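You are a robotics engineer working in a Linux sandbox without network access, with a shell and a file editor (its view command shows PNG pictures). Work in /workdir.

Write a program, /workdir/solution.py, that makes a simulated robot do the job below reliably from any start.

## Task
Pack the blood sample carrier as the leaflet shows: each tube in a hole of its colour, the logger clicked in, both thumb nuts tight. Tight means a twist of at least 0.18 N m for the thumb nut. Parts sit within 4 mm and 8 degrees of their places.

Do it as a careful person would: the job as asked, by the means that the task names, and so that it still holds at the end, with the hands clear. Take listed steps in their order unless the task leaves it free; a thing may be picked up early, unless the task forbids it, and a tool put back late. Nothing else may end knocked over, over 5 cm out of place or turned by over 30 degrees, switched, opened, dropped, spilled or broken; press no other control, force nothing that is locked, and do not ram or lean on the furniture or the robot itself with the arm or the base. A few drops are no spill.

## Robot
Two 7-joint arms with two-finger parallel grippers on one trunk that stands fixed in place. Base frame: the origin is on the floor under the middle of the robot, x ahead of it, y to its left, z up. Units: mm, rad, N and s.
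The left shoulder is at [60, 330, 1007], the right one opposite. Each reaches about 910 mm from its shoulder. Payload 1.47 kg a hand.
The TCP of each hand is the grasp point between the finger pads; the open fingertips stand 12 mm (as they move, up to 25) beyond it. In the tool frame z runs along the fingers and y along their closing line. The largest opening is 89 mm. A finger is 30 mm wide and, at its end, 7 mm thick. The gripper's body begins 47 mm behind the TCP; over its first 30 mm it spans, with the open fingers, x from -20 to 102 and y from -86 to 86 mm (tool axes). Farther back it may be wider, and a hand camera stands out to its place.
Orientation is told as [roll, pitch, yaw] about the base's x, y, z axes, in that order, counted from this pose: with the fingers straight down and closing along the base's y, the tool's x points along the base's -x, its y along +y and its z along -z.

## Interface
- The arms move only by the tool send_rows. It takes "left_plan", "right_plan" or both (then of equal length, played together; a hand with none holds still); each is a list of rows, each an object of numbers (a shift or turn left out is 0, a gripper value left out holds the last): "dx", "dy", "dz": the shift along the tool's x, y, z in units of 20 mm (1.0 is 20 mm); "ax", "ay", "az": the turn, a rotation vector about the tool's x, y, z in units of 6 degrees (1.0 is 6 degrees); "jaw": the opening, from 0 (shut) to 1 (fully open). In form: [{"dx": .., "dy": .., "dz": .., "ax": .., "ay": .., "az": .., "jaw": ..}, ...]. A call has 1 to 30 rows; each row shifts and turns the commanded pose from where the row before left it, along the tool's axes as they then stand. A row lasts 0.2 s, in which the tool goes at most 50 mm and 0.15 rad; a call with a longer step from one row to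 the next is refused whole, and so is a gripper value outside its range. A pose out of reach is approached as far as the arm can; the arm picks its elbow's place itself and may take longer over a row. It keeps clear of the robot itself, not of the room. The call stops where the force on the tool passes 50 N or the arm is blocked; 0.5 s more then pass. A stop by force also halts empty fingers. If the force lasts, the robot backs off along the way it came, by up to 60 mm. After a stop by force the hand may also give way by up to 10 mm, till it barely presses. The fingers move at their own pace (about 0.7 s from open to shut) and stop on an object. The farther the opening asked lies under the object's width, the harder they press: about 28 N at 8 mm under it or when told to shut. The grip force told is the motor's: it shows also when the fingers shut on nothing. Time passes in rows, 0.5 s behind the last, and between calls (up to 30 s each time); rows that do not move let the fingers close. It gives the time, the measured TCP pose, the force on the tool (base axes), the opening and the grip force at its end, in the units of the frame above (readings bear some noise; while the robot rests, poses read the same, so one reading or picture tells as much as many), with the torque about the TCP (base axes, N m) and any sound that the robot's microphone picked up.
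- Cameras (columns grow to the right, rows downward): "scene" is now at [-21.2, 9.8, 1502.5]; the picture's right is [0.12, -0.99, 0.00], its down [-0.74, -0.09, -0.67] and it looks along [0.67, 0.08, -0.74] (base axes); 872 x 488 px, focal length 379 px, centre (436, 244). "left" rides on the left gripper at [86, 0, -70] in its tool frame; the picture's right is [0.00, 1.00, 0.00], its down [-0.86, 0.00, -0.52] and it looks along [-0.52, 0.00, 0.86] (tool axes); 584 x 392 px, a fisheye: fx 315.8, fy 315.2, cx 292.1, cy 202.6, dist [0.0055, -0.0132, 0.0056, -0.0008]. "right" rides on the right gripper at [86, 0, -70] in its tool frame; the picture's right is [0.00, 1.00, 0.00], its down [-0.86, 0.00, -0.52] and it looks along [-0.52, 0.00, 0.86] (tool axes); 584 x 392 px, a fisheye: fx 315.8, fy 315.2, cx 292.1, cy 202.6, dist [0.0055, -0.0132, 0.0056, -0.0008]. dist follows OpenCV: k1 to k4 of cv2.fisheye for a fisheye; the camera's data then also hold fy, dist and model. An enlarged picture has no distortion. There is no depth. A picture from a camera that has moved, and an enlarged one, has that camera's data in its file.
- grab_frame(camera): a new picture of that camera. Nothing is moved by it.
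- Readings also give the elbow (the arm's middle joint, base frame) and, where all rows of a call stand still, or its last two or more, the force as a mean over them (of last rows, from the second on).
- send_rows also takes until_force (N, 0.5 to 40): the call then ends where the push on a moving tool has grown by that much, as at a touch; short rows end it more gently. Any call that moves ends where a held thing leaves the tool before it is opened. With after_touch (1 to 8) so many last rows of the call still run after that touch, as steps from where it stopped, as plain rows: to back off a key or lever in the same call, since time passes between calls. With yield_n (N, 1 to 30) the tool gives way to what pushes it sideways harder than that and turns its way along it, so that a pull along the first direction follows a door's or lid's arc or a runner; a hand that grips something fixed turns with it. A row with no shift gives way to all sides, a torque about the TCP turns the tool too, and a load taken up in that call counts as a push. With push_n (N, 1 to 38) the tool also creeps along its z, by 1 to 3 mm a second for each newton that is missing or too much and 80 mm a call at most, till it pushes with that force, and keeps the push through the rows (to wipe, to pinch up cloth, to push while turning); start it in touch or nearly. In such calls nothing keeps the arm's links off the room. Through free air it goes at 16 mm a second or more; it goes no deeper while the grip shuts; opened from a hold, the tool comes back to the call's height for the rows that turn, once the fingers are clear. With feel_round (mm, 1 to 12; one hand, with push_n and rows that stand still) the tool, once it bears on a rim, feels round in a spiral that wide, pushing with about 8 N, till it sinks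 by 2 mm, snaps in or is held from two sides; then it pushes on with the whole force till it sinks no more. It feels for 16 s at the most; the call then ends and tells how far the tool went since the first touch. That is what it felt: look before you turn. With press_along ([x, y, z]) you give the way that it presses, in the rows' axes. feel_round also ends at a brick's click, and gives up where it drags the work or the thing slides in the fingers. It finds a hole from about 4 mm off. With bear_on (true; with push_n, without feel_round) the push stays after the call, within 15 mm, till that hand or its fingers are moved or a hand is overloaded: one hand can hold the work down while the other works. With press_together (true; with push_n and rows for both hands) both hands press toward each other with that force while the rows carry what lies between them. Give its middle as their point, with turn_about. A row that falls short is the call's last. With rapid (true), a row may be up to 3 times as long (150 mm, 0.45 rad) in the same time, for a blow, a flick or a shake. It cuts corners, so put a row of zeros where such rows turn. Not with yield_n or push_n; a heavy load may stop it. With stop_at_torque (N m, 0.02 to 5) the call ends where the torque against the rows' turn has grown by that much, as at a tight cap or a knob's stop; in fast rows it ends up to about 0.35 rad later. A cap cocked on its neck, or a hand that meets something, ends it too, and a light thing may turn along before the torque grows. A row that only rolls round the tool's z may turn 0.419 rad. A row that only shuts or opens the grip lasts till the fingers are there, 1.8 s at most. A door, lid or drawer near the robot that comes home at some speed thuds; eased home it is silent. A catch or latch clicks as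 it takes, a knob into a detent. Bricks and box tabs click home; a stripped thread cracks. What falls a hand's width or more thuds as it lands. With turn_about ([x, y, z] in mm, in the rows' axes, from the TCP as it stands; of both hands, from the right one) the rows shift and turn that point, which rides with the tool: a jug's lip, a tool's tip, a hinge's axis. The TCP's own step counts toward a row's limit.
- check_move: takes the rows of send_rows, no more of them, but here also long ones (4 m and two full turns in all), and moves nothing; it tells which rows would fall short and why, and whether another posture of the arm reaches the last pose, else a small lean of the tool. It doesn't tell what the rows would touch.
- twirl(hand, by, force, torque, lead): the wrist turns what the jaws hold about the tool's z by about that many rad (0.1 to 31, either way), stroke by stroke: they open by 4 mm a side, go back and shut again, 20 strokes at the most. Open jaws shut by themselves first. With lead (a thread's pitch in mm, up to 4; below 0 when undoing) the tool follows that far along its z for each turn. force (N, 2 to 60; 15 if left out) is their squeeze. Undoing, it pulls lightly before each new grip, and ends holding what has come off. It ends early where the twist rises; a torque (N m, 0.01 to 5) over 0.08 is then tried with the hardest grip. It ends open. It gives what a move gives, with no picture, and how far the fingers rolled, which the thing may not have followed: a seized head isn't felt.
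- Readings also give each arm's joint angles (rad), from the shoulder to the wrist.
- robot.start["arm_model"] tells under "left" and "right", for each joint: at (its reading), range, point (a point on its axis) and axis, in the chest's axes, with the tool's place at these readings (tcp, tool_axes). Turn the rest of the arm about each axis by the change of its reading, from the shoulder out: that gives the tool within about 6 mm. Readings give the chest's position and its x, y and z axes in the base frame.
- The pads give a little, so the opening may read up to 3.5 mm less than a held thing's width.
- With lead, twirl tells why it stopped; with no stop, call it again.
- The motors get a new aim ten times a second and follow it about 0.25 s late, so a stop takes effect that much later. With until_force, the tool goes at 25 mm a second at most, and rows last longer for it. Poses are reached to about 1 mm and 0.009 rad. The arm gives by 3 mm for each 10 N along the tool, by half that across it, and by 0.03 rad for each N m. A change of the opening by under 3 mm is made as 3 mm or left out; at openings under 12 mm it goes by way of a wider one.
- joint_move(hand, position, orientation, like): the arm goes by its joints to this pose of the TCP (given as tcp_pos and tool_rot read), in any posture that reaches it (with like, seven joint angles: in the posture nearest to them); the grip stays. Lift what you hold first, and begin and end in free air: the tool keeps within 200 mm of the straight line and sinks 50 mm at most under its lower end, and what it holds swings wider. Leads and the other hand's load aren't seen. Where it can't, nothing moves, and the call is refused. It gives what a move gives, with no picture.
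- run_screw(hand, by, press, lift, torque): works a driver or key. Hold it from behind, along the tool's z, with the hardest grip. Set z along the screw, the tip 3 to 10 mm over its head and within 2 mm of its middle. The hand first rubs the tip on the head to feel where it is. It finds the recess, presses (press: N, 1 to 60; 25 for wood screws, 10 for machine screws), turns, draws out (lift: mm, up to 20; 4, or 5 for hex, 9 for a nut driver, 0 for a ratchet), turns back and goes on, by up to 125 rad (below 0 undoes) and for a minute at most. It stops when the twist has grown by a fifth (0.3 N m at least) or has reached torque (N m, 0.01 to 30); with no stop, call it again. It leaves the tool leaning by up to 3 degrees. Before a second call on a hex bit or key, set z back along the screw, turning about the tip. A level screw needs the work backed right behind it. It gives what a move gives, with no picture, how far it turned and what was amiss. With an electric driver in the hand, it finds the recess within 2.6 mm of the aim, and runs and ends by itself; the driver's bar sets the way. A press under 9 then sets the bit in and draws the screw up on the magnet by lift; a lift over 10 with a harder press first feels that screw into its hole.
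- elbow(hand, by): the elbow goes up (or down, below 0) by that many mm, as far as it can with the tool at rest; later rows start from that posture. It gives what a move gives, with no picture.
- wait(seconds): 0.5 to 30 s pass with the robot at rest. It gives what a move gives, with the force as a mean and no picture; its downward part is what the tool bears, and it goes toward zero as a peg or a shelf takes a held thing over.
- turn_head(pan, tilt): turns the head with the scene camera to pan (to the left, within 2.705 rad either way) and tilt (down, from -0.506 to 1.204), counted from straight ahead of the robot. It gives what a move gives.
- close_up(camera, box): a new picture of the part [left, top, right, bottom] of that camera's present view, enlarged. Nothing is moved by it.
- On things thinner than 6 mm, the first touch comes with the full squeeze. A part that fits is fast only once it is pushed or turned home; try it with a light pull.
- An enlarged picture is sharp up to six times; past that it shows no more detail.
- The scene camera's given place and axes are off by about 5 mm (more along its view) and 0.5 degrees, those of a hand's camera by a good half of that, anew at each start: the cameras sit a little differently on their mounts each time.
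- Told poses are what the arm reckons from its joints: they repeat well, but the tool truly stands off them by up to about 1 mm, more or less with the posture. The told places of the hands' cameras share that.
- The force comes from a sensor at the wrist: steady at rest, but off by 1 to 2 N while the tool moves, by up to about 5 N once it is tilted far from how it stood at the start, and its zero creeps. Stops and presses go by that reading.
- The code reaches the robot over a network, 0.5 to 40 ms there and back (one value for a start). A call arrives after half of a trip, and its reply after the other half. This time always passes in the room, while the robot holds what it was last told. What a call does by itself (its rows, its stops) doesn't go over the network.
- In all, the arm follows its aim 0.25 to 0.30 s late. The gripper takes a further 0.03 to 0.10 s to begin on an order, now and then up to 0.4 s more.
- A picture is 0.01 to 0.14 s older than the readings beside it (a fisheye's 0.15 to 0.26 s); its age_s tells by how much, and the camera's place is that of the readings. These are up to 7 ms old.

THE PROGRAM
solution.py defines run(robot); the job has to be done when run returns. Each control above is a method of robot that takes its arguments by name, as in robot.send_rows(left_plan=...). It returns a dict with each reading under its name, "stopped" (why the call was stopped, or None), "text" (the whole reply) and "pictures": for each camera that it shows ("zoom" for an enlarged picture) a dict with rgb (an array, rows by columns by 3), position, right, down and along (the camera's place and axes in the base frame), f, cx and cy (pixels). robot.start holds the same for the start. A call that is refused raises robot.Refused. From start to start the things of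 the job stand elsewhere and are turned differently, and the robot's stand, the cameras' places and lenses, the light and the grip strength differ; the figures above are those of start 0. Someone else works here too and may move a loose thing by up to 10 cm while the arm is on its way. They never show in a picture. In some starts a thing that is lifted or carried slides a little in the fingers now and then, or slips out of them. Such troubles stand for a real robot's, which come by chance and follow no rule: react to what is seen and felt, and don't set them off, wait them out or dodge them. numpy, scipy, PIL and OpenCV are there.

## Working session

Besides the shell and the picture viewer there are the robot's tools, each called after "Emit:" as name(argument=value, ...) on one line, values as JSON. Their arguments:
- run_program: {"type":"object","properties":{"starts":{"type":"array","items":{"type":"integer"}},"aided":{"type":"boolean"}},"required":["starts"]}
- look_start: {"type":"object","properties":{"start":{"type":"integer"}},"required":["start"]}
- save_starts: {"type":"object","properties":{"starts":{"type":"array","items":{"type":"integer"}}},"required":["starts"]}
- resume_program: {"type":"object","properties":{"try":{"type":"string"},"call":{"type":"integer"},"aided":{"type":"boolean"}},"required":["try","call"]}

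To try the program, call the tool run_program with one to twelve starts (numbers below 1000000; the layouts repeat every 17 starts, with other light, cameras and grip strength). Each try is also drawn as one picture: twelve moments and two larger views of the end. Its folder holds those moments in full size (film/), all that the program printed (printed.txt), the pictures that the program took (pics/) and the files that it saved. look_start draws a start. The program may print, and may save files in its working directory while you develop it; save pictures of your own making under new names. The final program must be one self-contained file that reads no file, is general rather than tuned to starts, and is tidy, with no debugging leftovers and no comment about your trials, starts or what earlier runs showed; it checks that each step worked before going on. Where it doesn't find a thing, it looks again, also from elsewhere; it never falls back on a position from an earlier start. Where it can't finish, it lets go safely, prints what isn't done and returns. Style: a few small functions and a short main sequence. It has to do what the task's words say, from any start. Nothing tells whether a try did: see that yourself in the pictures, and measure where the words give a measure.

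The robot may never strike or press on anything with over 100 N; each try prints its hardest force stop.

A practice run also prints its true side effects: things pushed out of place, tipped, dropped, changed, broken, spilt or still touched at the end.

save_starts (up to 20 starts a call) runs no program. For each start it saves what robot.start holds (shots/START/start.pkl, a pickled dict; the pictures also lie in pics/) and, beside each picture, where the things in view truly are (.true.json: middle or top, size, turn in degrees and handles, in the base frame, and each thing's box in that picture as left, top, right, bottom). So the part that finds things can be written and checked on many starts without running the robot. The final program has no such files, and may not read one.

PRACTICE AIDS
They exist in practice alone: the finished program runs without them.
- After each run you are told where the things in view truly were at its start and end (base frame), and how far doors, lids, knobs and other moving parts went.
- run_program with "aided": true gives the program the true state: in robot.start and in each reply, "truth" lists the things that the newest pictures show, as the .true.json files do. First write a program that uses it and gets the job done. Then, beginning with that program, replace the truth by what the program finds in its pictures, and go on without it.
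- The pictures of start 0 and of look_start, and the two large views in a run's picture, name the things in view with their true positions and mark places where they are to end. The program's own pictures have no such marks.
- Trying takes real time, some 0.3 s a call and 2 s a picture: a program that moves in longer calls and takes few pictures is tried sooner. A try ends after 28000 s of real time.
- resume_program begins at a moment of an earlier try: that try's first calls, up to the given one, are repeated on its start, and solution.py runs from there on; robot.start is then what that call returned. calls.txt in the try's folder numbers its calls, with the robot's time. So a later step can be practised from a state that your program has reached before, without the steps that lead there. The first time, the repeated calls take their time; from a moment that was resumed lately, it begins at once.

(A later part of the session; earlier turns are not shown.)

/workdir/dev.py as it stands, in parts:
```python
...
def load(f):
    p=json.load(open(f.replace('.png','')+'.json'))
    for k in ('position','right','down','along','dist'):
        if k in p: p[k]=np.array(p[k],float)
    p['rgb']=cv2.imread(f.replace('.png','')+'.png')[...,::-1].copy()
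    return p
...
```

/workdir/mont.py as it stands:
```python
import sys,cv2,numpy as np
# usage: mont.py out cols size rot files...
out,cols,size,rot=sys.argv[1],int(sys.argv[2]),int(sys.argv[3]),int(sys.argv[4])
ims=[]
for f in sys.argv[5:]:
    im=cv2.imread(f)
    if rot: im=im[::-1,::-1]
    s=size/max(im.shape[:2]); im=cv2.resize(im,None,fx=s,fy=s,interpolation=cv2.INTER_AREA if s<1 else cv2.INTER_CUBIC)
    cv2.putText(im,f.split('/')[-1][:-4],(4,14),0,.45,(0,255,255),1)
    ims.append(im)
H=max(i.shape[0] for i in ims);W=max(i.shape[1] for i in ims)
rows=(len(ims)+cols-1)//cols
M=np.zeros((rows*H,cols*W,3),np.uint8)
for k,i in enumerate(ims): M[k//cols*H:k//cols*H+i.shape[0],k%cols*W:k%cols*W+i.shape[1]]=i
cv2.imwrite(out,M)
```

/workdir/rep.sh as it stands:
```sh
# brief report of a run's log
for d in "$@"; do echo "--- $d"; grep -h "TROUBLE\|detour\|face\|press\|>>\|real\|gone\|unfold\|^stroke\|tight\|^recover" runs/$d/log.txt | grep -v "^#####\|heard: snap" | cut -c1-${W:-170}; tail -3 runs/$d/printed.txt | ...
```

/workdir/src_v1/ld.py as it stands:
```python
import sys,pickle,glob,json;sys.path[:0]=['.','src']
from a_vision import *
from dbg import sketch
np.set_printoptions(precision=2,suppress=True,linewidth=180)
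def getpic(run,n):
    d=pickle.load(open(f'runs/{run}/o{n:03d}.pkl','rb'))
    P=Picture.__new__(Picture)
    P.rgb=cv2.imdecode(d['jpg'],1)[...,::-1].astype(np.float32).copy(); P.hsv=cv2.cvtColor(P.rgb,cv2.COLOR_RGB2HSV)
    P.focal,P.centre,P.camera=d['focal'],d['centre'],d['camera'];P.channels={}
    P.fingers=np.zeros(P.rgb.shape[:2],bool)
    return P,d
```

```bash
cd /workdir && sh rep.sh 056_start137 056_start140 056_start142 056_start143 056_start135; sed -n '/put in the rack/,/purple tube does not show/p' runs/056_start137/log.txt | cut -c1-220 | head -70
```

```text
--- 056_start137
TROUBLE the purple tube does not show in its seat 
TROUBLE the purple tube does not show in its seat 
TROUBLE no purple tube found 
unfold [-1.6 -0.7 1.8 1.7 0.6 1.0 0.3] 
TROUBLE no purple tube found 
TROUBLE no purple tube found 
unfold [-1.6 -0.9 1.7 1.6 0.8 1.1 0.2] 
TROUBLE no purple tube found 
TROUBLE no purple tube found 
real 465.26 cpu 20.07 
--- 056_start140
detour <640.0 160.0 740.0|0.0 0.0 -30.0> 
   >> 529.90 ['stopped in row 5 (right hand): the held thing left the tool; the commanded pose is now the measured one'] 
TROUBLE stopped in row 5 (right hand): the held thing left the tool; the commanded pose is now the measured one 
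face 0.97 1.00 1.00 #64
pressed [1.9 0.5 0.3] [0.1, -0.2, 0.0] snap <710.6 -19.8 862.2|-177.6 -23.4 -7.8> 
   >> 775.80 ['the left tool went since the first touch: [-0.4, 0.7, -7.2]', 'stopped in row 3 (left hand): it sank and bears again, or is held from two sides; the comman
stroke left 0.00 67.75 -115.60 
stroke right 0.00 110.51 -72.84 
real 820.91 cpu 19.25 
--- 056_start142
detour <540.0 -60.0 740.0|0.0 0.0 -30.0> 
detour <540.0 220.0 740.0|-0.0 -0.0 -90.0> 
face 0.99 1.00 1.00 #57
pressed [1.6 0.1 0.1] [1.4, -0.5, 0.8] snap <728.4 42.9 863.2|176.5 -23.2 15.4> 
   >> 758.70 ['the left tool went since the first touch: [-2.5, -0.7, -9.0]', 'stopped in row 3 (left hand): it sank and bears again, or is held from two sides; the comma
   >> 812.10 ['the left tool went since the first touch: [-7.3, -0.9, -0.7]'] 
TROUBLE the thumb nut does not show in its seat 
stroke left 0.00 74.48 -108.87 
stroke right 0.00 116.09 -67.26 
real 804.26 cpu 18.85 
--- 056_start143
TROUBLE the yellow tube does not show in its seat 
TROUBLE the yellow tube does not go in 
face 0.91 1.00 1.00 #83
pressed [3.0 1.8 -0.3] [-0.5, 0.1, 1.0] snap <739.4 -35.0 863.2|-176.5 -23.2 -15.4> 
   >> 876.00 ['the right tool went since the first touch: [-1.6, -0.5, -8.1]', 'stopped in row 3 (right hand): it sank and bears again, or is held from two sides; the com
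stroke left 15.00 41.63 -85.30 
stroke right 0.00 111.15 -72.19 
real 871.38 cpu 20.37 
--- 056_start135
face 0.85 0.00 1.00 #53
pressed [3.1 -1.2 0.0] [-0.4, 0.0, 1.0] snap <766.6 86.1 864.0|175.0 -23.0 23.0> 
   >> 665.20 ['the left tool went since the first touch: [-1.3, 0.0, -6.6]', 'stopped in row 3 (left hand): it sank and bears again, or is held from two sides; the comman
stroke left 5.00 65.65 -89.49 
stroke left 15.00 29.57 -83.26 
real 956.21 cpu 16.04 
##### put in the rack 75 
== rack right 5.55 width 56 lean 25.00 drop 0 [0.3 0.1 0.1 1.5 -0.2 1.2 0.4] 
  at rack 1.00 1.00 <597.9 179.0 740.0|0.0 0.0 -77.9> #9
  at rack 1.00 1.00 <597.9 178.7 740.0|-0.0 0.0 -78.0> #10
  gripped 56.00 27.20 <0.1 0.1 0.3|0.1 -0.1 -0.2> 
  held 1.00 0.78 <0.4 0.3 -0.3|-0.0 -0.3 0.4> carrier 0.96 0.34 <702.4 -89.1 740.0|-0.0 0.0 -95.0> #11
    gap [0.6 0.9 19.7] [0.004 0.002 -0.001] [-0.5, 0.6, 1.2] 
    gap [0.7 -0.2 11.9] [0.009 -0.000 -0.002] [-0.3, -0.1, 1.2] 
  placed 0.65 1.00 <1.4 0.7 3.5|-0.0 1.6 -0.3> #12
##### put in a purple tube 105 
== purple tube left 2.32 width 16 lean 20.00 drop 0 [-0.1 0.0 -0.2 1.7 0.1 1.2 -0.4] 
  at purple tube 1.00 1.00 <684.8 120.1 746.0|-0.0 -0.0 -2.6> #13
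  at purple tube 1.00 1.00 <684.9 119.8 746.0|-0.0 -0.0 -2.6> #14
  gripped 16.00 26.20 <-0.2 -0.4 0.3|-0.1 -0.2 0.2> 
  held 1.00 0.54 <-0.0 0.4 -0.1|-0.1 0.4 -0.1> carrier 0.96 0.61 <702.2 -89.0 740.0|-0.0 0.0 -94.9> #15
    gap [0.9 -0.2 32.9] [0.002 -0.006 -0.000] [-0.9, 0.2, 3.6] 
    gap [0.7 -1.4 25.8] [-0.000 -0.009 -0.001] [0.4, -0.6, 1.0] 
  placed 0.27 0.94 <1.0 -2.5 -0.7|0.3 0.2 0.0> #16
TROUBLE the purple tube does not show in its seat 
```

View /workdir/runs/056_start137/film.png

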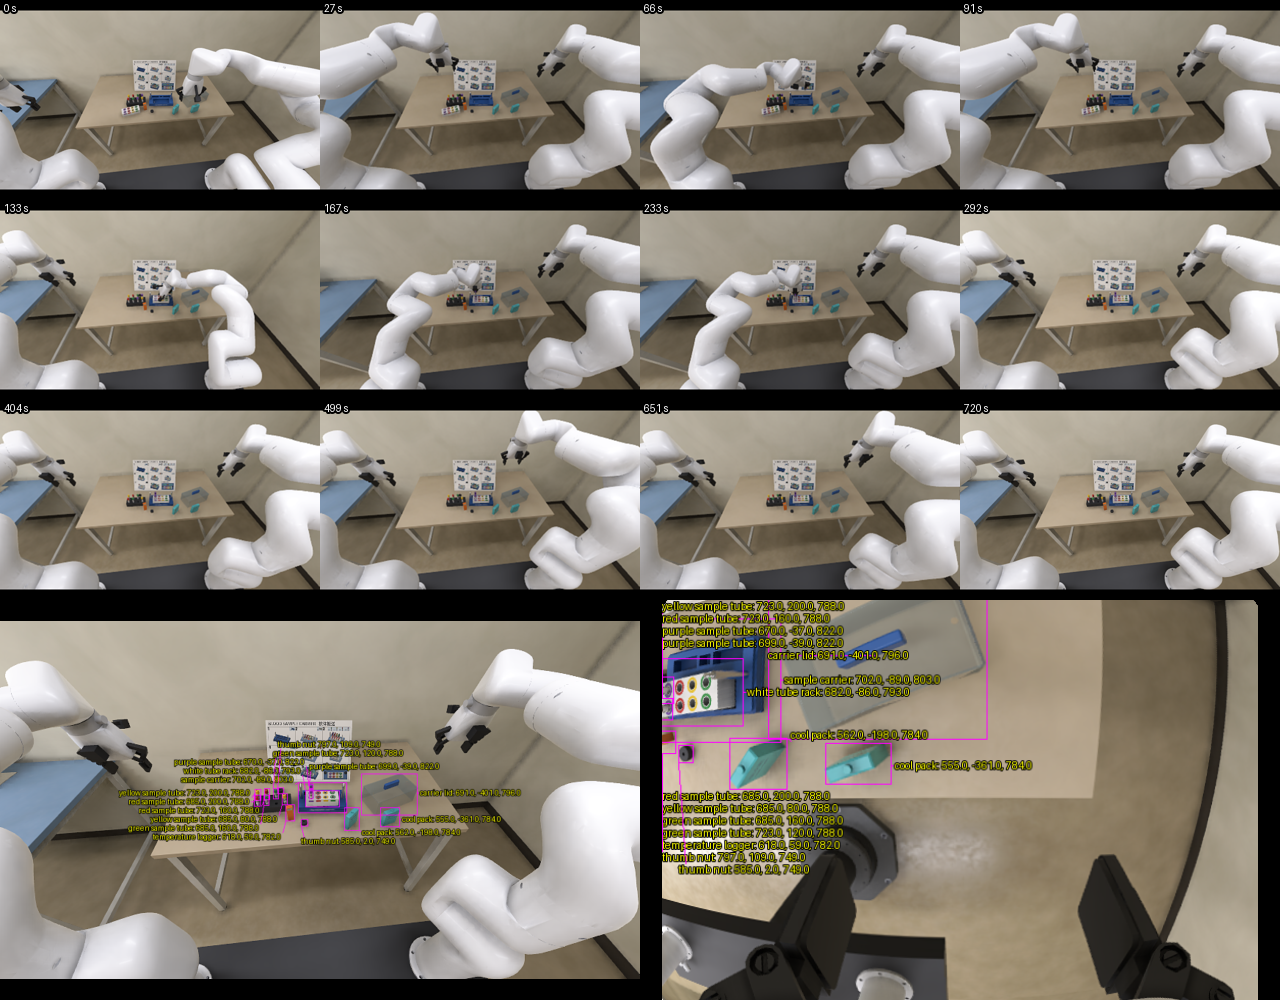

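```bash
cd /workdir && python3 mont.py m.png 3 520 0 runs/056_start137/o011.jpg runs/056_start137/o012.jpg runs/056_start137/o016.jpg; grep -h "placed" runs/056_start13*/log.txt runs/056_start14*/log.txt | awk '{print $2}' | sort -n | head -30 | tr '\n' ' '; echo; for d in runs/056_* runs/045_*; do echo $d; sed -n '/put in the rack/,/put in a purple/p' $d/log.txt | grep "gap\|placed\|held" | cut -c1-150; done
```

```text
0.05 0.27 0.31 0.34 0.38 0.45 0.46 0.46 0.46 0.46 0.50 0.50 0.54 0.56 0.59 0.64 0.65 0.66 0.66 0.66 0.67 0.68 0.71 0.72 0.73 0.74 0.74 0.76 0.76 0.76 
runs/056_start132
  held 1.00 0.97 <-0.3 -1.1 -0.2|0.1 0.2 -0.1> carrier 0.97 0.39 <698.0 -49.1 740.1|-0.0 0.0 115.8> #11
    gap [0.2 -0.2 15.2] [-0.000 0.001 0.004] [-0.1, -0.4, -1.0] 
    gap [0.3 -0.4 0.5] [-0.002 -0.001 0.004] [0.5, -0.4, 1.1] 
  placed 1.00 1.00 <-0.6 -0.1 -0.5|0.0 -0.0 0.2> #12
runs/056_start133
  held 1.00 0.94 <1.4 1.7 0.4|-0.1 -0.0 0.0> carrier 0.93 0.38 <674.7 88.1 740.2|-0.0 -0.0 -92.0> #21
    gap [-0.4 0.8 15.2] [0.000 -0.001 0.002] [0.0, 0.0, -0.9] 
    gap [0.2 0.2 0.1] [-0.001 -0.001 0.002] [0.1, -0.2, 3.0] 
  placed 1.00 1.00 <-1.0 0.2 -0.8|0.0 0.3 0.1> #22
runs/056_start134
    gap [0.3 0.4 0.1] [0.000 0.000 -0.005] [-0.2, 0.0, -0.1] 
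  held 1.00 0.95 <-0.5 0.8 -0.4|-0.1 -0.0 0.1> carrier 0.97 0.41 <730.6 -61.3 740.1|0.0 0.0 -107.4> #13
    gap [-0.3 0.9 16.0] [-0.001 -0.001 -0.003] [-0.2, 0.9, -0.9] 
    gap [0.4 0.6 0.6] [-0.000 -0.000 -0.002] [-0.2, 0.6, 3.0] 
  placed 1.00 1.00 <-0.6 0.1 0.1|-0.0 -0.1 -0.1> #14
runs/056_start135
  held 1.00 0.94 <1.1 1.4 -0.7|-0.1 -0.0 0.4> carrier 0.86 0.36 <725.4 94.4 740.2|-0.0 0.0 -98.9> #11
    gap [-0.1 0.3 16.3] [0.002 -0.001 -0.002] [-0.2, 0.2, -1.6] 
    gap [0.6 -0.1 0.5] [0.000 -0.001 0.000] [-0.4, 0.0, 2.0] 
  placed 1.00 1.00 <-0.2 0.4 -0.5|-0.1 0.2 -0.1> #12
runs/056_start136
  held 1.00 0.94 <0.2 1.1 -1.0|-0.0 -0.1 -0.0> carrier 0.95 0.37 <732.9 100.2 740.2|0.0 0.0 -106.4> #11
    gap [-0.6 0.1 16.8] [-0.003 -0.005 -0.000] [0.5, 0.0, -0.9] 
    gap [-0.4 -0.2 1.1] [-0.002 -0.001 -0.001] [-0.5, 0.4, 2.9] 
  placed 0.99 1.00 <0.5 -0.2 0.2|-0.1 -0.1 -0.1> #12
runs/056_start137
  held 1.00 0.78 <0.4 0.3 -0.3|-0.0 -0.3 0.4> carrier 0.96 0.34 <702.4 -89.1 740.0|-0.0 0.0 -95.0> #11
    gap [0.6 0.9 19.7] [0.004 0.002 -0.001] [-0.5, 0.6, 1.2] 
    gap [0.7 -0.2 11.9] [0.009 -0.000 -0.002] [-0.3, -0.1, 1.2] 
  placed 0.65 1.00 <1.4 0.7 3.5|-0.0 1.6 -0.3> #12
runs/056_start138
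  held 1.00 0.85 <0.8 1.4 0.2|0.0 0.1 0.0> carrier 0.90 0.41 <695.9 57.4 740.1|0.0 -0.0 2.7> #11
    gap [-0.2 0.1 16.1] [0.001 0.003 0.005] [0.1, 0.2, -1.1] 
    gap [0.7 -0.3 0.3] [0.001 0.001 0.005] [-0.4, 0.5, 1.8] 
  placed 1.00 1.00 <0.3 0.1 0.0|0.0 0.1 0.2> #12
runs/056_start139
  held 1.00 0.91 <-0.2 -0.2 -0.6|0.1 -0.2 -0.2> carrier 0.96 0.42 <714.1 7.5 740.1|-0.0 -0.0 -94.4> #11
    gap [0.7 -0.2 16.4] [0.004 0.001 -0.001] [0.0, -0.1, -1.0] 
    gap [0.5 -0.1 0.4] [0.003 0.002 -0.000] [-0.6, 0.6, 3.2] 
  placed 1.00 1.00 <-0.4 0.5 -0.6|-0.0 0.3 -0.0> #12
runs/056_start140
  held 1.00 0.95 <0.5 -1.2 2.3|0.2 -0.0 0.0> carrier 0.94 0.38 <664.7 -26.5 740.0|-0.0 0.0 -83.9> #13
    gap [0.0 0.0 15.6] [0.003 -0.002 0.001] [0.1, 0.1, -1.0] 
    gap [0.2 -0.8 0.4] [0.001 -0.001 0.000] [-0.8, 0.8, 2.6] 
  placed 1.00 1.00 <0.3 0.1 -0.8|-0.0 0.2 -0.0> #14
runs/056_start141
  placed 0.05 1.00 <0.1 0.7 1.1|-0.1 -0.0 -2.2> #13
  held 1.00 0.90 <-0.2 0.6 0.6|0.0 -0.1 -0.0> carrier 0.96 0.35 <708.8 8.7 739.8|-0.0 0.0 -79.9> #20
    gap [-0.6 -0.2 15.3] [-0.002 -0.002 -0.002] [0.7, -0.6, -1.0] 
    gap [-0.0 -0.1 -0.5] [-0.000 -0.002 -0.002] [-0.1, -0.4, 2.1] 
  placed 1.00 1.00 <0.2 -0.1 -0.9|0.0 0.1 -0.2> #21
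runs/056_start142
  held 1.00 0.95 <0.2 0.0 -0.5|0.0 -0.1 0.0> carrier 0.91 0.38 <684.1 45.8 740.2|-0.0 -0.0 -90.3> #13
    gap [-0.1 0.3 16.0] [-0.000 -0.000 0.001] [0.4, -0.1, -1.0] 
    gap [0.4 0.2 0.6] [-0.000 -0.000 0.001] [0.9, -0.4, 0.4] 
  placed 1.00 1.00 <-0.5 0.3 -0.6|-0.0 0.2 0.1> #14
runs/056_start143
  held 0.97 0.97 <-0.3 -0.2 -0.6|0.1 0.1 0.3> carrier 0.98 0.39 <697.3 -26.4 740.1|-0.0 -0.0 -109.3> #11
    gap [0.1 0.7 15.7] [-0.002 -0.003 0.003] [-0.1, 0.1, -1.3] 
    gap [0.6 0.2 4.1] [0.001 -0.001 0.004] [-0.1, 0.0, 0.4] 
  placed 1.00 1.00 <-0.9 0.8 -0.4|-0.0 0.1 -0.0> #12
runs/045_start120
  held 1.00 0.88 <-0.0 -1.0 -0.0|0.0 -0.3 -0.0> carrier 0.96 0.36 <702.3 -89.2 739.9|0.0 0.0 -94.8> #11
    gap [0.1 0.4 15.6] [0.004 -0.002 -0.000] [-0.2, 0.1, -0.8] 
    gap [0.7 0.3 0.2] [0.006 -0.002 -0.001] [0.7, -0.5, 2.5] 
  placed 1.00 1.00 <-0.5 0.3 -0.5|-0.1 0.2 -0.1> #12
runs/045_start121
  held 1.00 0.87 <-0.4 0.0 -0.6|-0.1 -0.1 -0.1> carrier 0.90 0.41 <695.9 59.2 740.2|0.0 -0.0 2.8> #11
    gap [0.1 -0.6 16.2] [-0.001 -0.003 -0.001] [0.2, -0.2, -0.8] 
    gap [0.3 -0.5 0.7] [0.001 -0.001 -0.001] [-1.0, 0.2, 2.6] 
  placed 1.00 1.00 <0.1 -0.3 -0.4|-0.0 0.3 -0.1> #12
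runs/045_start122
  held 1.00 0.93 <0.7 -0.7 -0.3|-0.1 -0.1 -0.1> carrier 0.97 0.38 <713.3 8.4 739.9|-0.0 0.0 -94.3> #11
    gap [-0.1 -0.2 16.3] [0.004 0.001 0.004] [0.1, 0.4, -0.6] 
    gap [0.5 0.1 0.2] [0.002 0.001 0.003] [0.7, 0.1, 3.0] 
  placed 1.00 1.00 <-0.4 0.1 0.1|-0.1 0.1 0.2> #12
runs/045_start123
  held 1.00 0.95 <-0.2 -0.3 -0.6|0.0 -0.1 -0.2> carrier 0.92 0.43 <666.2 -25.5 740.2|-0.0 -0.0 -83.7> #13
    gap [-0.2 0.3 15.9] [0.004 0.000 0.001] [-0.2, -0.4, -0.8] 
    gap [0.5 0.2 0.7] [0.004 0.001 0.001] [-0.5, 0.3, 2.8] 
  placed 1.00 1.00 <-0.3 0.6 -0.5|-0.1 0.3 -0.0> #14
runs/045_start124
  held 1.00 0.91 <0.4 -0.5 0.3|0.1 -0.1 -0.0> carrier 0.96 0.35 <709.1 8.5 739.9|-0.0 0.0 -79.8> #11
    gap [0.0 -0.1 15.6] [-0.000 0.000 0.001] [-0.1, 0.1, -1.0] 
    gap [0.6 0.1 0.0] [-0.000 -0.001 0.002] [0.6, -0.2, 1.6] 
  placed 1.00 1.00 <-0.1 0.7 -0.1|-0.0 0.1 0.0> #12
runs/045_start125
  held 1.00 0.87 <-0.1 -0.3 -0.2|0.0 -0.1 -0.1> carrier 0.97 0.36 <680.1 46.6 740.0|0.0 0.0 -89.6> #21
    gap [-0.6 -0.5 15.2] [-0.002 0.002 -0.003] [0.1, 0.4, -1.5] 
    gap [0.5 0.1 0.4] [-0.001 -0.002 -0.003] [0.5, 0.6, 2.3] 
  placed 1.00 1.00 <-0.3 0.6 0.1|-0.1 -0.0 -0.1> #22
runs/045_start126
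  held 1.00 0.87 <-0.0 0.1 -0.8|0.0 -0.2 -0.1> carrier 0.97 0.39 <697.3 -25.6 740.1|-0.0 -0.0 -108.9> #11
    gap [0.3 -0.2 16.3] [-0.003 -0.002 0.001] [0.6, 0.0, -0.7] 
    gap [0.3 0.4 0.7] [0.001 -0.000 0.002] [0.0, 0.5, 4.6] 
  placed 1.00 1.00 <-0.6 -0.1 -0.2|-0.1 0.1 0.1> #12
runs/045_start127
  held 1.00 0.65 <-0.7 1.0 -0.5|-0.1 -0.4 0.2> carrier 0.96 0.28 <613.2 -96.7 740.0|-0.0 0.0 -91.2> #11
    gap [0.2 -0.1 15.9] [-0.005 0.000 -0.001] [1.8, 0.2, -0.2] 
    gap [0.6 0.3 0.6] [-0.005 -0.001 -0.001] [1.9, 0.0, 3.7] 
  placed 1.00 1.00 <-0.5 0.3 -0.4|-0.1 -0.2 -0.1> #12
runs/045_start128
  held 1.00 0.94 <0.8 -1.5 -0.2|-0.0 0.0 0.0> carrier 0.95 0.39 <695.8 101.3 740.1|-0.0 0.0 -68.9> #11
    gap [-0.1 -0.0 15.5] [0.000 0.002 0.002] [0.0, -0.3, -1.3] 
    gap [0.7 -0.4 0.3] [-0.001 -0.000 -0.000] [-1.4, 0.8, 3.3] 
  placed 1.00 1.00 <-0.1 0.3 -0.4|-0.1 0.2 0.1> #12
runs/045_start129
    gap [0.3 0.8 0.3] [-0.002 -0.000 -0.004] [0.0, 0.5, -1.0] 
  held 1.00 0.88 <0.2 0.5 0.3|-0.0 -0.4 -0.2> carrier 0.81 0.36 <719.7 -93.0 740.0|-0.0 0.0 -101.8> #13
    gap [0.1 0.1 16.1] [0.000 -0.004 -0.001] [0.1, -0.8, 0.0] 
    gap [0.1 -0.0 0.4] [-0.005 -0.001 -0.002] [-0.4, -0.7, 3.4] 
  placed 0.99 1.00 <0.1 0.1 -1.0|-0.0 -0.1 -0.1> #14
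runs/045_start130
  held 1.00 0.98 <-1.2 0.6 4.4|-0.0 0.6 0.2> carrier 0.97 0.42 <675.3 -104.9 740.1|0.0 0.0 -89.6> #11
    gap [0.2 -0.2 15.3] [-0.002 -0.000 0.003] [0.1, -0.1, -1.0] 
    gap [0.6 0.5 0.6] [0.003 -0.000 0.002] [-0.9, -0.2, 0.3] 
  placed 1.00 1.00 <-0.3 0.6 -0.3|-0.0 0.0 0.1> #12
runs/045_start131
  held 1.00 0.95 <0.4 -0.4 -0.5|-0.1 0.1 -0.2> carrier 0.96 0.38 <660.3 25.2 740.2|-0.0 -0.0 -90.3> #11
    gap [0.0 -0.1 15.9] [0.000 0.004 -0.003] [0.1, -0.4, -0.9] 
    gap [0.5 -0.7 0.8] [0.000 0.002 -0.002] [-0.1, -0.7, 2.7] 
  placed 1.00 1.00 <0.8 0.2 0.6|-0.1 0.0 -0.1> #12
```

View /workdir/m.png

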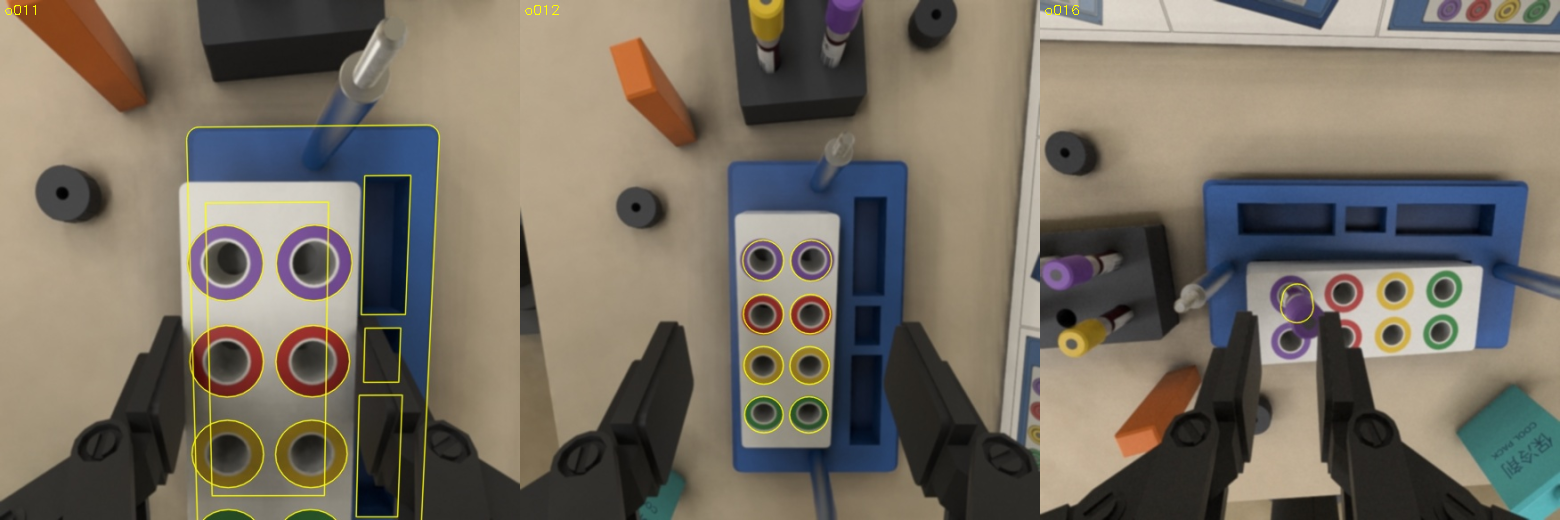

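```bash
cd /workdir && grep -n -B9 -A22 "TROUBLE the yellow tube does not show" runs/056_start143/log.txt | cut -c1-200 | head -60; echo; grep -n -B12 -A8 "TROUBLE the thumb nut does not show" runs/056_start142/log.txt | cut -c1-200; for d in runs/056_*; do grep -H "placed 0\.[0-7]" $d/log.txt | cut -c1-100; done
```

```text
89-##### put in a yellow tube 228 
90-== yellow tube right 3.24 width 16 lean 40.00 drop 0 [-0.3 0.0 -0.0 1.7 0.1 1.2 -0.4] 
91-  at yellow tube 1.00 1.00 <722.5 171.3 746.0|0.0 0.0 30.1> #29
92-  at yellow tube 1.00 1.00 <722.5 171.1 746.0|-0.0 0.0 30.1> #30
93-  gripped 16.10 26.50 <-0.3 0.5 0.1|0.1 -0.1 0.2> 
94-  held 0.64 0.64 <0.1 0.1 0.0|-0.0 0.1 -0.0> carrier 0.97 0.42 <696.9 -27.0 739.9|-0.0 -0.0 -108.9> #31
95-    gap [0.2 -0.3 30.2] [-0.001 0.000 -0.003] [-0.5, 0.0, -0.1] 
96-    gap [0.4 -0.2 0.3] [-0.001 0.000 -0.001] [-1.0, -0.7, 3.7] 
97-  placed 0.38 1.00 <1.8 -0.6 0.4|0.1 0.2 0.0> #32
98:TROUBLE the yellow tube does not show in its seat 
99-##### put in a yellow tube 262 
100-review 0.98 <696.8 -26.6 740.0|-0.0 -0.0 -109.0> <696.9 -27.0 740.0|-0.0 -0.0 -108.9> #33
101-review 0.98 <696.8 -26.6 740.0|-0.0 -0.0 -109.0> <696.9 -27.0 740.0|-0.0 -0.0 -108.9> #34
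102-  placed 0.45 1.00 <1.3 0.1 -0.2|0.1 -0.0 0.0> #35
103-  candidate yellow tube 0 0.94 <747.1 294.5 746.0|0.0 0.0 -3.3> 
104-  candidate yellow tube 0 0.89 <745.9 294.0 746.0|0.0 0.0 -0.8> 
105-  candidate yellow tube 0 0.46 <657.9 -21.7 746.0|0.0 -0.0 -1.5> 
106-survey #36
107-survey #37
108-survey #38
109-survey #39
110-  candidate yellow tube 0 0.94 <683.4 -31.5 746.0|-0.0 0.0 0.7> 
111-  candidate yellow tube 0 0.93 <745.2 293.8 746.0|0.0 -0.0 -2.2> 
112-  candidate yellow tube 0 0.90 <746.6 294.7 746.0|0.0 -0.0 -0.9> 
113-  candidate yellow tube 0 0.57 <683.4 -42.7 746.0|-0.0 0.0 2.0> 
114-  candidate yellow tube 0 0.55 <683.4 -41.3 746.0|-0.0 0.0 0.9> 
115-survey #40
116-survey #41
117-survey #42
118-survey #43
119-survey #44
120-survey #45

189-  placed 0.94 0.95 <-1.5 -0.5 -0.5|0.0 -0.2 -0.1> #69
190-##### put on a thumb nut 570 
191-== thumb nut left 2.24 width 28 lean 25.00 drop 0 [0.3 0.7 -0.0 1.2 0.0 1.3 0.3] 
192-  at thumb nut 1.00 1.00 <570.8 33.2 740.0|-0.0 -0.0 -31.6> #70
193-  at thumb nut 0.96 1.00 <570.9 33.4 740.0|-0.0 -0.0 -31.6> #71
194-  gripped 27.50 24.60 <0.6 0.1 -0.5|-0.1 -0.2 0.0> 
195-  held 0.96 0.65 <0.0 -0.2 -0.3|0.0 0.0 -0.0> carrier 0.92 0.20 <683.4 44.7 740.0|-0.0 -0.0 -90.4> #72
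196-    gap [-0.5 -0.2 7.4] [-0.003 0.000 0.002] [0.0, 0.8, 0.1] 
197-    gap [-0.5 -0.1 6.7] [-0.002 -0.001 0.003] [0.5, 0.4, -0.6] 
198-   >> 812.10 ['the left tool went since the first touch: [-7.3, -0.9, -0.7]'] 
199-    gap [-8.3 -1.7 -0.4] [-0.0 -0.0 -0.1] [6.7, -2.0, 2.7] 
200-  placed 0.31 0.82 <2.1 -2.1 -0.3|0.0 -0.0 -0.1> #73
201:TROUBLE the thumb nut does not show in its seat 
202-##### put on a thumb nut 603 
203-review 0.61 <679.0 43.8 766.0|-0.0 -0.0 -91.6> <684.4 45.8 766.0|-0.0 -0.0 -90.3> #74
204-review 0.61 <679.0 43.8 766.0|-0.0 -0.0 -91.6> <684.4 45.8 766.0|-0.0 -0.0 -90.3> #75
205-  placed 0.82 1.00 <0.9 -0.9 -1.8|-0.0 -0.0 0.0> #76
206-##### tighten a thumb nut 611 
207-stroke left 0.00 74.48 -108.87 
208-  nut 0.94 1.00 <680.9 137.9 857.0|-0.0 -0.0 -1.6> <681.7 137.7 857.0|-0.0 -0.0 -1.6> #77
209-  stroke 6 0.02 116.49 15.70 [3.8 -0.6] [1.6 -2.8] [680.9 138.0] -0.03 0.01 
runs/056_start132/log.txt:  placed 0.77 1.00 <-0.1 -0.7 0.2|0.1 -0.1 0.0> #16
runs/056_start132/log.txt:  placed 0.66 1.00 <0.7 0.5 0.1|-0.1 0.1 -0.0> #24
runs/056_start132/log.txt:  placed 0.76 1.00 <0.2 -0.2 -0.5|0.0 0.1 -0.0> #28
runs/056_start132/log.txt:  placed 0.72 1.00 <-0.3 0.3 0.1|-0.0 -0.1 -0.0> #32
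runs/056_start132/log.txt:  placed 0.77 1.00 <0.0 0.3 -0.4|-0.1 0.0 0.0> #36
runs/056_start133/log.txt:  placed 0.79 1.00 <-1.0 -0.5 -1.0|0.1 -0.0 0.1> #46
runs/056_start133/log.txt:  placed 0.64 1.00 <-0.3 0.6 -0.3|-0.1 -0.0 -0.0> #54
runs/056_start134/log.txt:  placed 0.79 1.00 <0.5 -0.1 0.1|-0.0 -0.0 -0.0> #18
runs/056_start134/log.txt:  placed 0.76 1.00 <0.3 -0.0 -0.3|-0.0 0.1 0.1> #22
runs/056_start134/log.txt:  placed 0.73 1.00 <0.7 0.2 0.0|-0.0 -0.0 0.1> #26
runs/056_start134/log.txt:  placed 0.68 1.00 <0.4 0.0 -0.0|-0.0 -0.0 0.0> #30
runs/056_start134/log.txt:  placed 0.66 1.00 <0.2 -0.3 0.5|0.0 0.0 0.0> #34
runs/056_start134/log.txt:  placed 0.79 1.00 <0.4 0.1 -0.5|0.0 0.1 0.1> #38
runs/056_start134/log.txt:  placed 0.74 1.00 <-0.1 0.1 0.1|-0.0 -0.0 0.0> #42
runs/056_start134/log.txt:  placed 0.76 1.00 <-0.3 -0.2 0.1|0.0 -0.1 0.0> #46
runs/056_start135/log.txt:  placed 0.78 1.00 <-0.3 -0.1 -0.4|0.0 -0.0 -0.0> #24
runs/056_start136/log.txt:  placed 0.71 1.00 <-0.5 0.1 -0.8|-0.0 -0.0 0.0> #40
runs/056_start137/log.txt:  placed 0.65 1.00 <1.4 0.7 3.5|-0.0 1.6 -0.3> #12
runs/056_start137/log.txt:  placed 0.27 0.94 <1.0 -2.5 -0.7|0.3 0.2 0.0> #16
runs/056_start137/log.txt:  placed 0.54 1.00 <4.1 0.8 -0.7|-0.1 0.4 0.0> #19
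runs/056_start137/log.txt:  placed 0.34 1.00 <-1.4 1.1 0.6|-0.1 -0.1 0.0> #23
runs/056_start137/log.txt:  placed 0.50 1.00 <2.2 3.2 -0.7|-0.4 0.2 -0.0> #26
runs/056_start137/log.txt:  placed 0.46 1.00 <2.3 3.3 -0.8|-0.4 0.2 -0.1> #43
runs/056_start137/log.txt:  placed 0.46 1.00 <2.3 3.2 -0.8|-0.4 0.2 -0.0> #60
runs/056_start137/log.txt:  placed 0.50 1.00 <2.3 3.3 -0.7|-0.3 0.2 -0.0> #77
runs/056_start137/log.txt:  placed 0.46 1.00 <2.3 3.3 -1.0|-0.4 0.3 -0.0> #94
runs/056_start138/log.txt:  placed 0.59 0.89 <0.3 0.1 0.7|-0.1 -0.0 0.1> #16
runs/056_start138/log.txt:  placed 0.77 0.76 <1.9 -0.3 -2.3|-0.3 -1.2 0.1> #61
runs/056_start139/log.txt:  placed 0.79 1.00 <0.1 -0.3 -0.4|-0.0 0.0 0.1> #16
runs/056_start140/log.txt:  placed 0.67 1.00 <0.1 -0.2 -0.6|-0.0 0.0 -0.1> #18
runs/056_start140/log.txt:  placed 0.74 1.00 <0.6 0.3 -0.2|-0.0 0.0 0.0> #42
runs/056_start140/log.txt:  placed 0.46 0.61 <1.4 -0.2 0.2|0.0 0.1 -0.0> #55
runs/056_start141/log.txt:  placed 0.05 1.00 <0.1 0.7 1.1|-0.1 -0.0 -2.2> #13
runs/056_start141/log.txt:  placed 0.76 1.00 <-0.7 -0.0 0.4|-0.0 -0.1 0.0> #41
runs/056_start141/log.txt:  placed 0.78 1.00 <0.4 0.1 0.4|-0.0 -0.0 0.0> #49
runs/056_start142/log.txt:  placed 0.66 1.00 <-1.1 -0.1 0.1|0.0 -0.1 -0.1> #18
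runs/056_start142/log.txt:  placed 0.78 0.83 <0.1 0.2 -0.5|0.5 -0.0 0.0> #65
runs/056_start142/log.txt:  placed 0.31 0.82 <2.1 -2.1 -0.3|0.0 -0.0 -0.1> #73
runs/056_start143/log.txt:  placed 0.78 1.00 <0.1 -0.6 -0.4|-0.0 0.0 0.0> #16
runs/056_start143/log.txt:  placed 0.38 1.00 <1.8 -0.6 0.4|0.1 0.2 0.0> #32
runs/056_start143/log.txt:  placed 0.45 1.00 <1.3 0.1 -0.2|0.1 -0.0 0.0> #35
runs/056_start143/log.txt:  placed 0.56 1.00 <1.3 0.3 -0.0|0.1 0.0 -0.0> #62
```

```bash
cd /workdir && sed -n 120,175p runs/056_start143/log.txt | cut -c1-160 | grep -v survey; python3 - <<'E'
import cv2,numpy as np
ims=[]
for f in ["143/o032","143/o035","143/o062","138/o016","132/o024","133/o054"]:
    im=cv2.imread("runs/056_start%s.jpg"%f)
    y=np.where((im[...,0]<90)&(im[...,1]>215)&(im[...,2]>215))
    cy,cx=int(np.median(y[0])),int(np.median(y[1]))
    im=cv2.copyMakeBorder(im,80,80,80,80,0)[cy:cy+160,cx:cx+160]
    im=cv2.resize(im,(480,480),interpolation=cv2.INTER_CUBIC); cv2.putText(im,f,(5,20),0,.7,(255,255,255),2); ims.append(im)
cv2.imwrite("m.png",np.vstack([np.hstack(ims[:3]),np.hstack(ims[3:])]))
E
```

```text
  candidate yellow tube 0 0.93 <746.6 293.8 746.0|0.0 -0.0 -2.1> 
  candidate yellow tube 0 0.43 <653.0 -26.9 746.0|0.0 0.0 -0.9> 
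  candidate yellow tube 0 0.42 <651.4 -31.2 746.0|-0.0 0.0 0.7> 
== yellow tube left 3.46 width 16 lean 15.00 drop 17 [-0.4 0.0 0.0 1.7 0.1 1.2 -0.4] 
  at yellow tube 1.00 1.00 <745.7 295.1 746.0|0.0 -0.0 0.8> #50
  at yellow tube 1.00 1.00 <745.6 295.0 746.0|0.0 -0.0 0.8> #51
  gripped 16.10 27.00 <0.6 -0.5 -0.2|-0.1 0.1 0.0> 
  held 0.57 0.61 <0.3 -0.4 1.0|0.1 -0.4 0.1> carrier 0.98 0.64 <696.7 -27.5 740.0|-0.0 -0.0 -109.3> #52
  held 0.69 0.57 <0.2 -0.4 1.2|0.1 -0.6 0.1> carrier 0.97 0.63 <697.2 -26.3 740.0|-0.0 -0.0 -109.3> #53
  held 0.73 0.57 <0.1 -0.4 1.0|0.1 -0.7 0.0> carrier 0.98 0.64 <697.0 -26.5 740.0|-0.0 -0.0 -109.3> #54
  held 0.72 0.54 <0.2 -0.4 1.0|0.1 -0.6 0.0> carrier 0.97 0.63 <697.2 -26.5 740.0|-0.0 -0.0 -109.3> #55
  held 0.60 0.54 <0.2 -0.4 0.7|0.1 -0.3 0.1> carrier 0.98 0.64 <697.3 -26.5 740.0|-0.0 -0.0 -109.2> #56
  held 0.81 0.57 <0.2 -0.4 1.2|0.1 -0.7 0.0> carrier 0.97 0.64 <697.1 -26.4 740.0|-0.0 -0.0 -109.3> #57
  held 0.77 0.57 <0.1 -0.3 1.1|0.0 -0.7 0.0> carrier 0.98 0.64 <697.0 -26.4 740.0|-0.0 -0.0 -109.3> #58
  held 0.80 0.54 <0.3 -0.3 1.2|0.0 -0.7 0.0> carrier 0.96 0.64 <697.2 -26.7 740.0|-0.0 -0.0 -109.2> #59
TROUBLE the yellow tube does not go in 
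    gap [0.1 0.4 25.8] [0.000 -0.002 -0.000] [0.3, 0.0, -0.4] 
    gap [0.9 0.2 1.2] [0.000 -0.003 -0.000] [-0.8, -0.1, 4.1] 
##### put in a yellow tube 411 
review 0.99 <696.9 -26.5 740.0|-0.0 -0.0 -109.0> <697.2 -26.7 740.0|-0.0 -0.0 -109.2> #60
review 0.99 <696.9 -26.5 740.0|-0.0 -0.0 -109.0> <697.2 -26.7 740.0|-0.0 -0.0 -109.2> #61
  placed 0.56 1.00 <1.3 0.3 -0.0|0.1 0.0 -0.0> #62
##### put in a yellow tube 421 
== yellow tube left 3.26 width 16 lean 10.00 drop 17 [-0.3 0.0 -0.0 1.7 0.1 1.2 -0.4] 
  at yellow tube 1.00 1.00 <745.3 295.8 746.0|-0.0 -0.0 0.8> #63
  at yellow tube 1.00 1.00 <745.1 295.7 746.0|-0.0 -0.0 0.8> #64
  gripped 16.10 25.80 <0.1 0.5 0.1|0.1 -0.1 -0.0> 
  held 0.57 0.48 <0.4 -0.2 0.4|0.0 0.2 0.0> carrier 0.98 0.64 <697.4 -26.8 740.0|-0.0 -0.0 -109.2> #65
    gap [-0.3 -0.5 30.7] [-0.001 -0.002 0.005] [-0.1, 0.0, -0.1] 
    gap [-0.2 0.1 16.9] [-0.001 -0.002 0.005] [0.0, 0.1, -0.1] 
  placed 0.91 1.00 <-0.3 0.0 0.1|0.1 -0.1 -0.1> #66
##### put in a green tube 453 
== green tube left 3.51 width 16 lean 20.00 drop 17 [0.4 0.7 0.2 1.3 -0.2 1.0 0.3] 
  at green tube 1.00 1.00 <712.7 250.8 746.0|0.0 -0.0 -0.1> #67
  at green tube 1.00 1.00 <712.8 250.8 746.0|0.0 -0.0 -0.1> #68
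  gripped 16.10 25.30 <-0.4 0.1 0.0|-0.1 0.2 0.1> 
  held 0.96 0.60 <-0.3 -0.5 -0.5|0.1 0.1 0.1> carrier 0.97 0.62 <697.2 -26.4 740.0|-0.0 -0.0 -109.2> #69
    gap [-0.2 0.5 30.3] [-0.001 -0.002 0.003] [-0.1, -0.2, -0.3] 
    gap [-0.6 0.6 16.2] [-0.001 -0.002 0.003] [0.0, -0.4, -0.5] 
  placed 0.88 1.00 <-0.4 -0.5 -0.1|0.0 -0.1 0.0> #70
##### put in a green tube 483 
== green tube left 3.37 width 16 lean 15.00 drop 17 [0.5 0.7 0.2 1.3 -0.3 0.8 0.4] 
  at green tube 1.00 1.00 <755.1 215.6 746.0|0.0 -0.0 1.1> #71
  at green tube 1.00 1.00 <754.8 215.6 746.0|0.0 -0.0 1.1> #72
  gripped 16.10 25.30 <0.1 0.9 -0.1|-0.0 -0.2 0.0> 
  held 0.88 0.53 <0.0 -0.6 -0.1|0.1 0.1 0.1> carrier 0.98 0.67 <697.2 -26.4 740.0|-0.0 -0.0 -109.3> #73
    gap [-0.1 0.8 29.9] [0.002 0.000 -0.001] [-0.1, -0.1, -0.5] 
    gap [-0.0 -0.3 16.9] [0.002 0.000 -0.001] [0.0, -0.1, -0.4] 
  placed 0.82 1.00 <-0.5 -0.6 -0.5|0.0 -0.0 -0.0> #74
##### put in a cool pack 513 
== cool pack left 3.62 width 64 lean 20.00 drop 0 [0.4 0.7 0.2 1.4 -0.3 0.9 0.4] 
numpy/_core/fromnumeric.py:3860: RuntimeWarning: Mean of empty slice.
  return _methods._mean(a, axis=axis, dtype=dtype,
numpy/_core/_methods.py:144: RuntimeWarning: invalid value encountered in scalar divide
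  ret = ret.dtype.type(ret / rcount)
Traceback (most recent call last):
  File "<stdin>", line 6, in <module>
ValueError: cannot convert float NaN to integer
```

View /workdir/m.png

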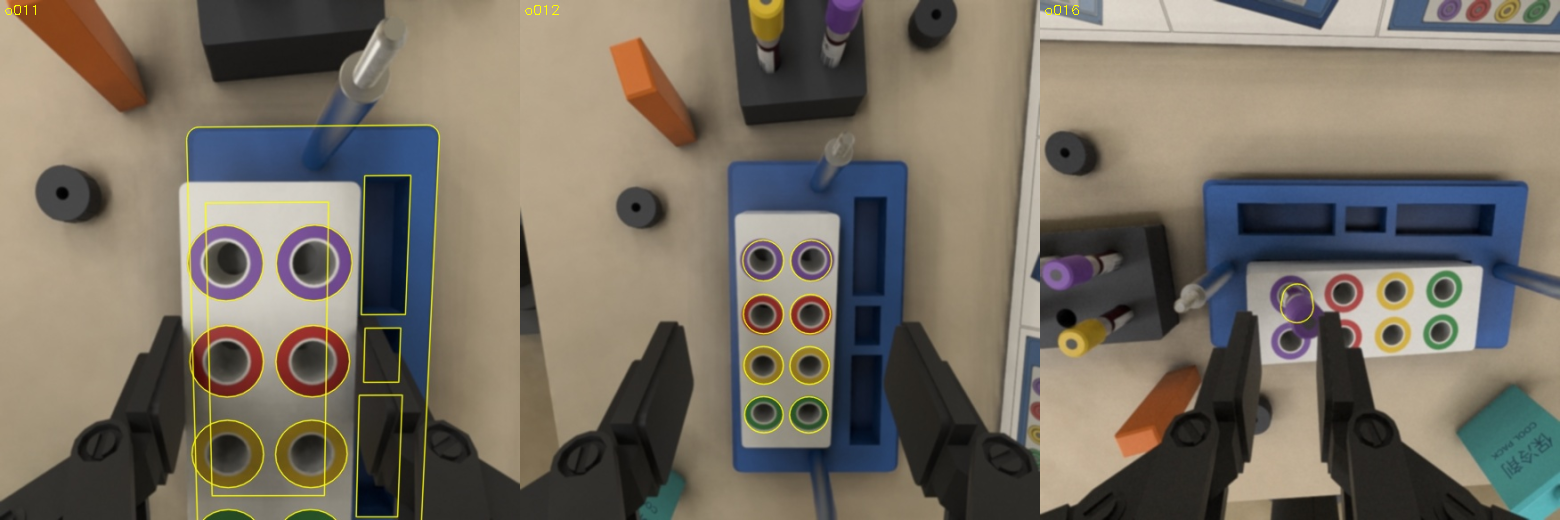

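```bash
cd /workdir && cat src/ld.py | head -40; cat > crop.py <<'E'
import cv2,numpy as np,pickle,sys
ims=[]
for f in sys.argv[1:]:
    d=pickle.load(open("runs/%s.pkl"%f,"rb")); im=cv2.imread("runs/%s.jpg"%f)
    pose,k=d["draw"][0]; z={"t":75}.get(k[-4:-3],40) if k.endswith("tube") else 10 if "nut" in k else 50
    p=np.linalg.inv(d["camera"])@pose@[0,0,z,1]; cx,cy=(p[:2]/p[2]*d["focal"]+d["centre"]).astype(int)
    R=60 if ("tube" in k or "nut" in k) else 150
    im=cv2.copyMakeBorder(im,R,R,R,R,0)[cy:cy+2*R,cx:cx+2*R]
    im=cv2.resize(im,(400,400),interpolation=cv2.INTER_CUBIC); cv2.putText(im,f[-8:],(5,20),0,.7,(255,255,255),2); ims.append(im)
while len(ims)%4: ims.append(ims[0]*0)
cv2.imwrite("m.png",np.vstack([np.hstack(ims[i:i+4]) for i in range(0,len(ims),4)]))
E
python3 crop.py 056_start143/o032 056_start143/o035 056_start143/o062 056_start138/o016 056_start132/o024 056_start133/o054 056_start142/o073 056_start140/o055
```

```text
import sys,pickle,glob,json;sys.path[:0]=['.','src']
exec(open('src/a_vision.py').read()+open('src/b_arm.py').read()+open('src/c_job.py').read())
def log(*a,**k): pass
from dbg import sketch
np.set_printoptions(precision=2,suppress=True,linewidth=180)
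def getpic(run,n):
    d=pickle.load(open(f'runs/{run}/o{n:03d}.pkl','rb'))
    P=Picture.__new__(Picture)
    P.rgb=cv2.imdecode(d['jpg'],1)[...,::-1].astype(np.float32).copy(); P.hsv=cv2.cvtColor(P.rgb,cv2.COLOR_RGB2HSV)
    P.focal,P.centre,P.camera=d['focal'],d['centre'],d['camera'];P.channels={}
    low, high = hand_boxes(d['width'])
    P.fingers=P.cover([moved(d['hand'], np.array(list(product(*zip(a, b)))) * (1, side, 1)) for a, b in zip(low[:5], high[:5]) for side in (1, -1)])>0
    return P,d
class R: pass
KINDS={'sample carrier':CARRIER,'white tube rack':RACK,'carrier lid':LID,'temperature logger':LOGGER,'cool pack':PACK,'thumb nut':NUT,**{c+' sample tube':k for c,k in TUBES.items()}}
def world(n):
    from dev import load
    r=R(); r.start=pickle.load(open(f'shots/{n}/start.pkl','rb')); b=Bench(r)
    for t in json.load(open(f'shots/{n}/pics/000_scene.true.json'))['things']:
        k=KINDS[t['name']]; b.things.append(Thing(k,frame(*t['centre'][:2],BENCH+k.base,np.radians(t['yaw'])),faced=True))
    b.carrier=b.things[0]
    d=glob.glob(f'runs/00[89]_start{n}')[0]; ps=[]
    for k,f in enumerate(('008','010','014','016')):
        p=load(f'{d}/pics/{f}_zoom')
        if k%2==0: g=np.array([150,135,112])/np.median(p['rgb'][100:440].reshape(-1,3),0)
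        ps.append(Picture(p,g,np.eye(4),np.zeros(3),[]))
    b.pics=ps
    b.leaflet=leaflet_points(ps)
    b.extent=np.vstack([t.solids()[0] for t in b.things])
    tubes = np.array([t.pose[:2, 3] for t in b.things if t.kind.base]); x, y = np.linalg.svd(tubes - tubes.mean(0))[2][0]
    b.things.append(Thing(STAND, frame(*tubes.mean(0), BENCH, np.arctan2(y, x))))
    return b
```

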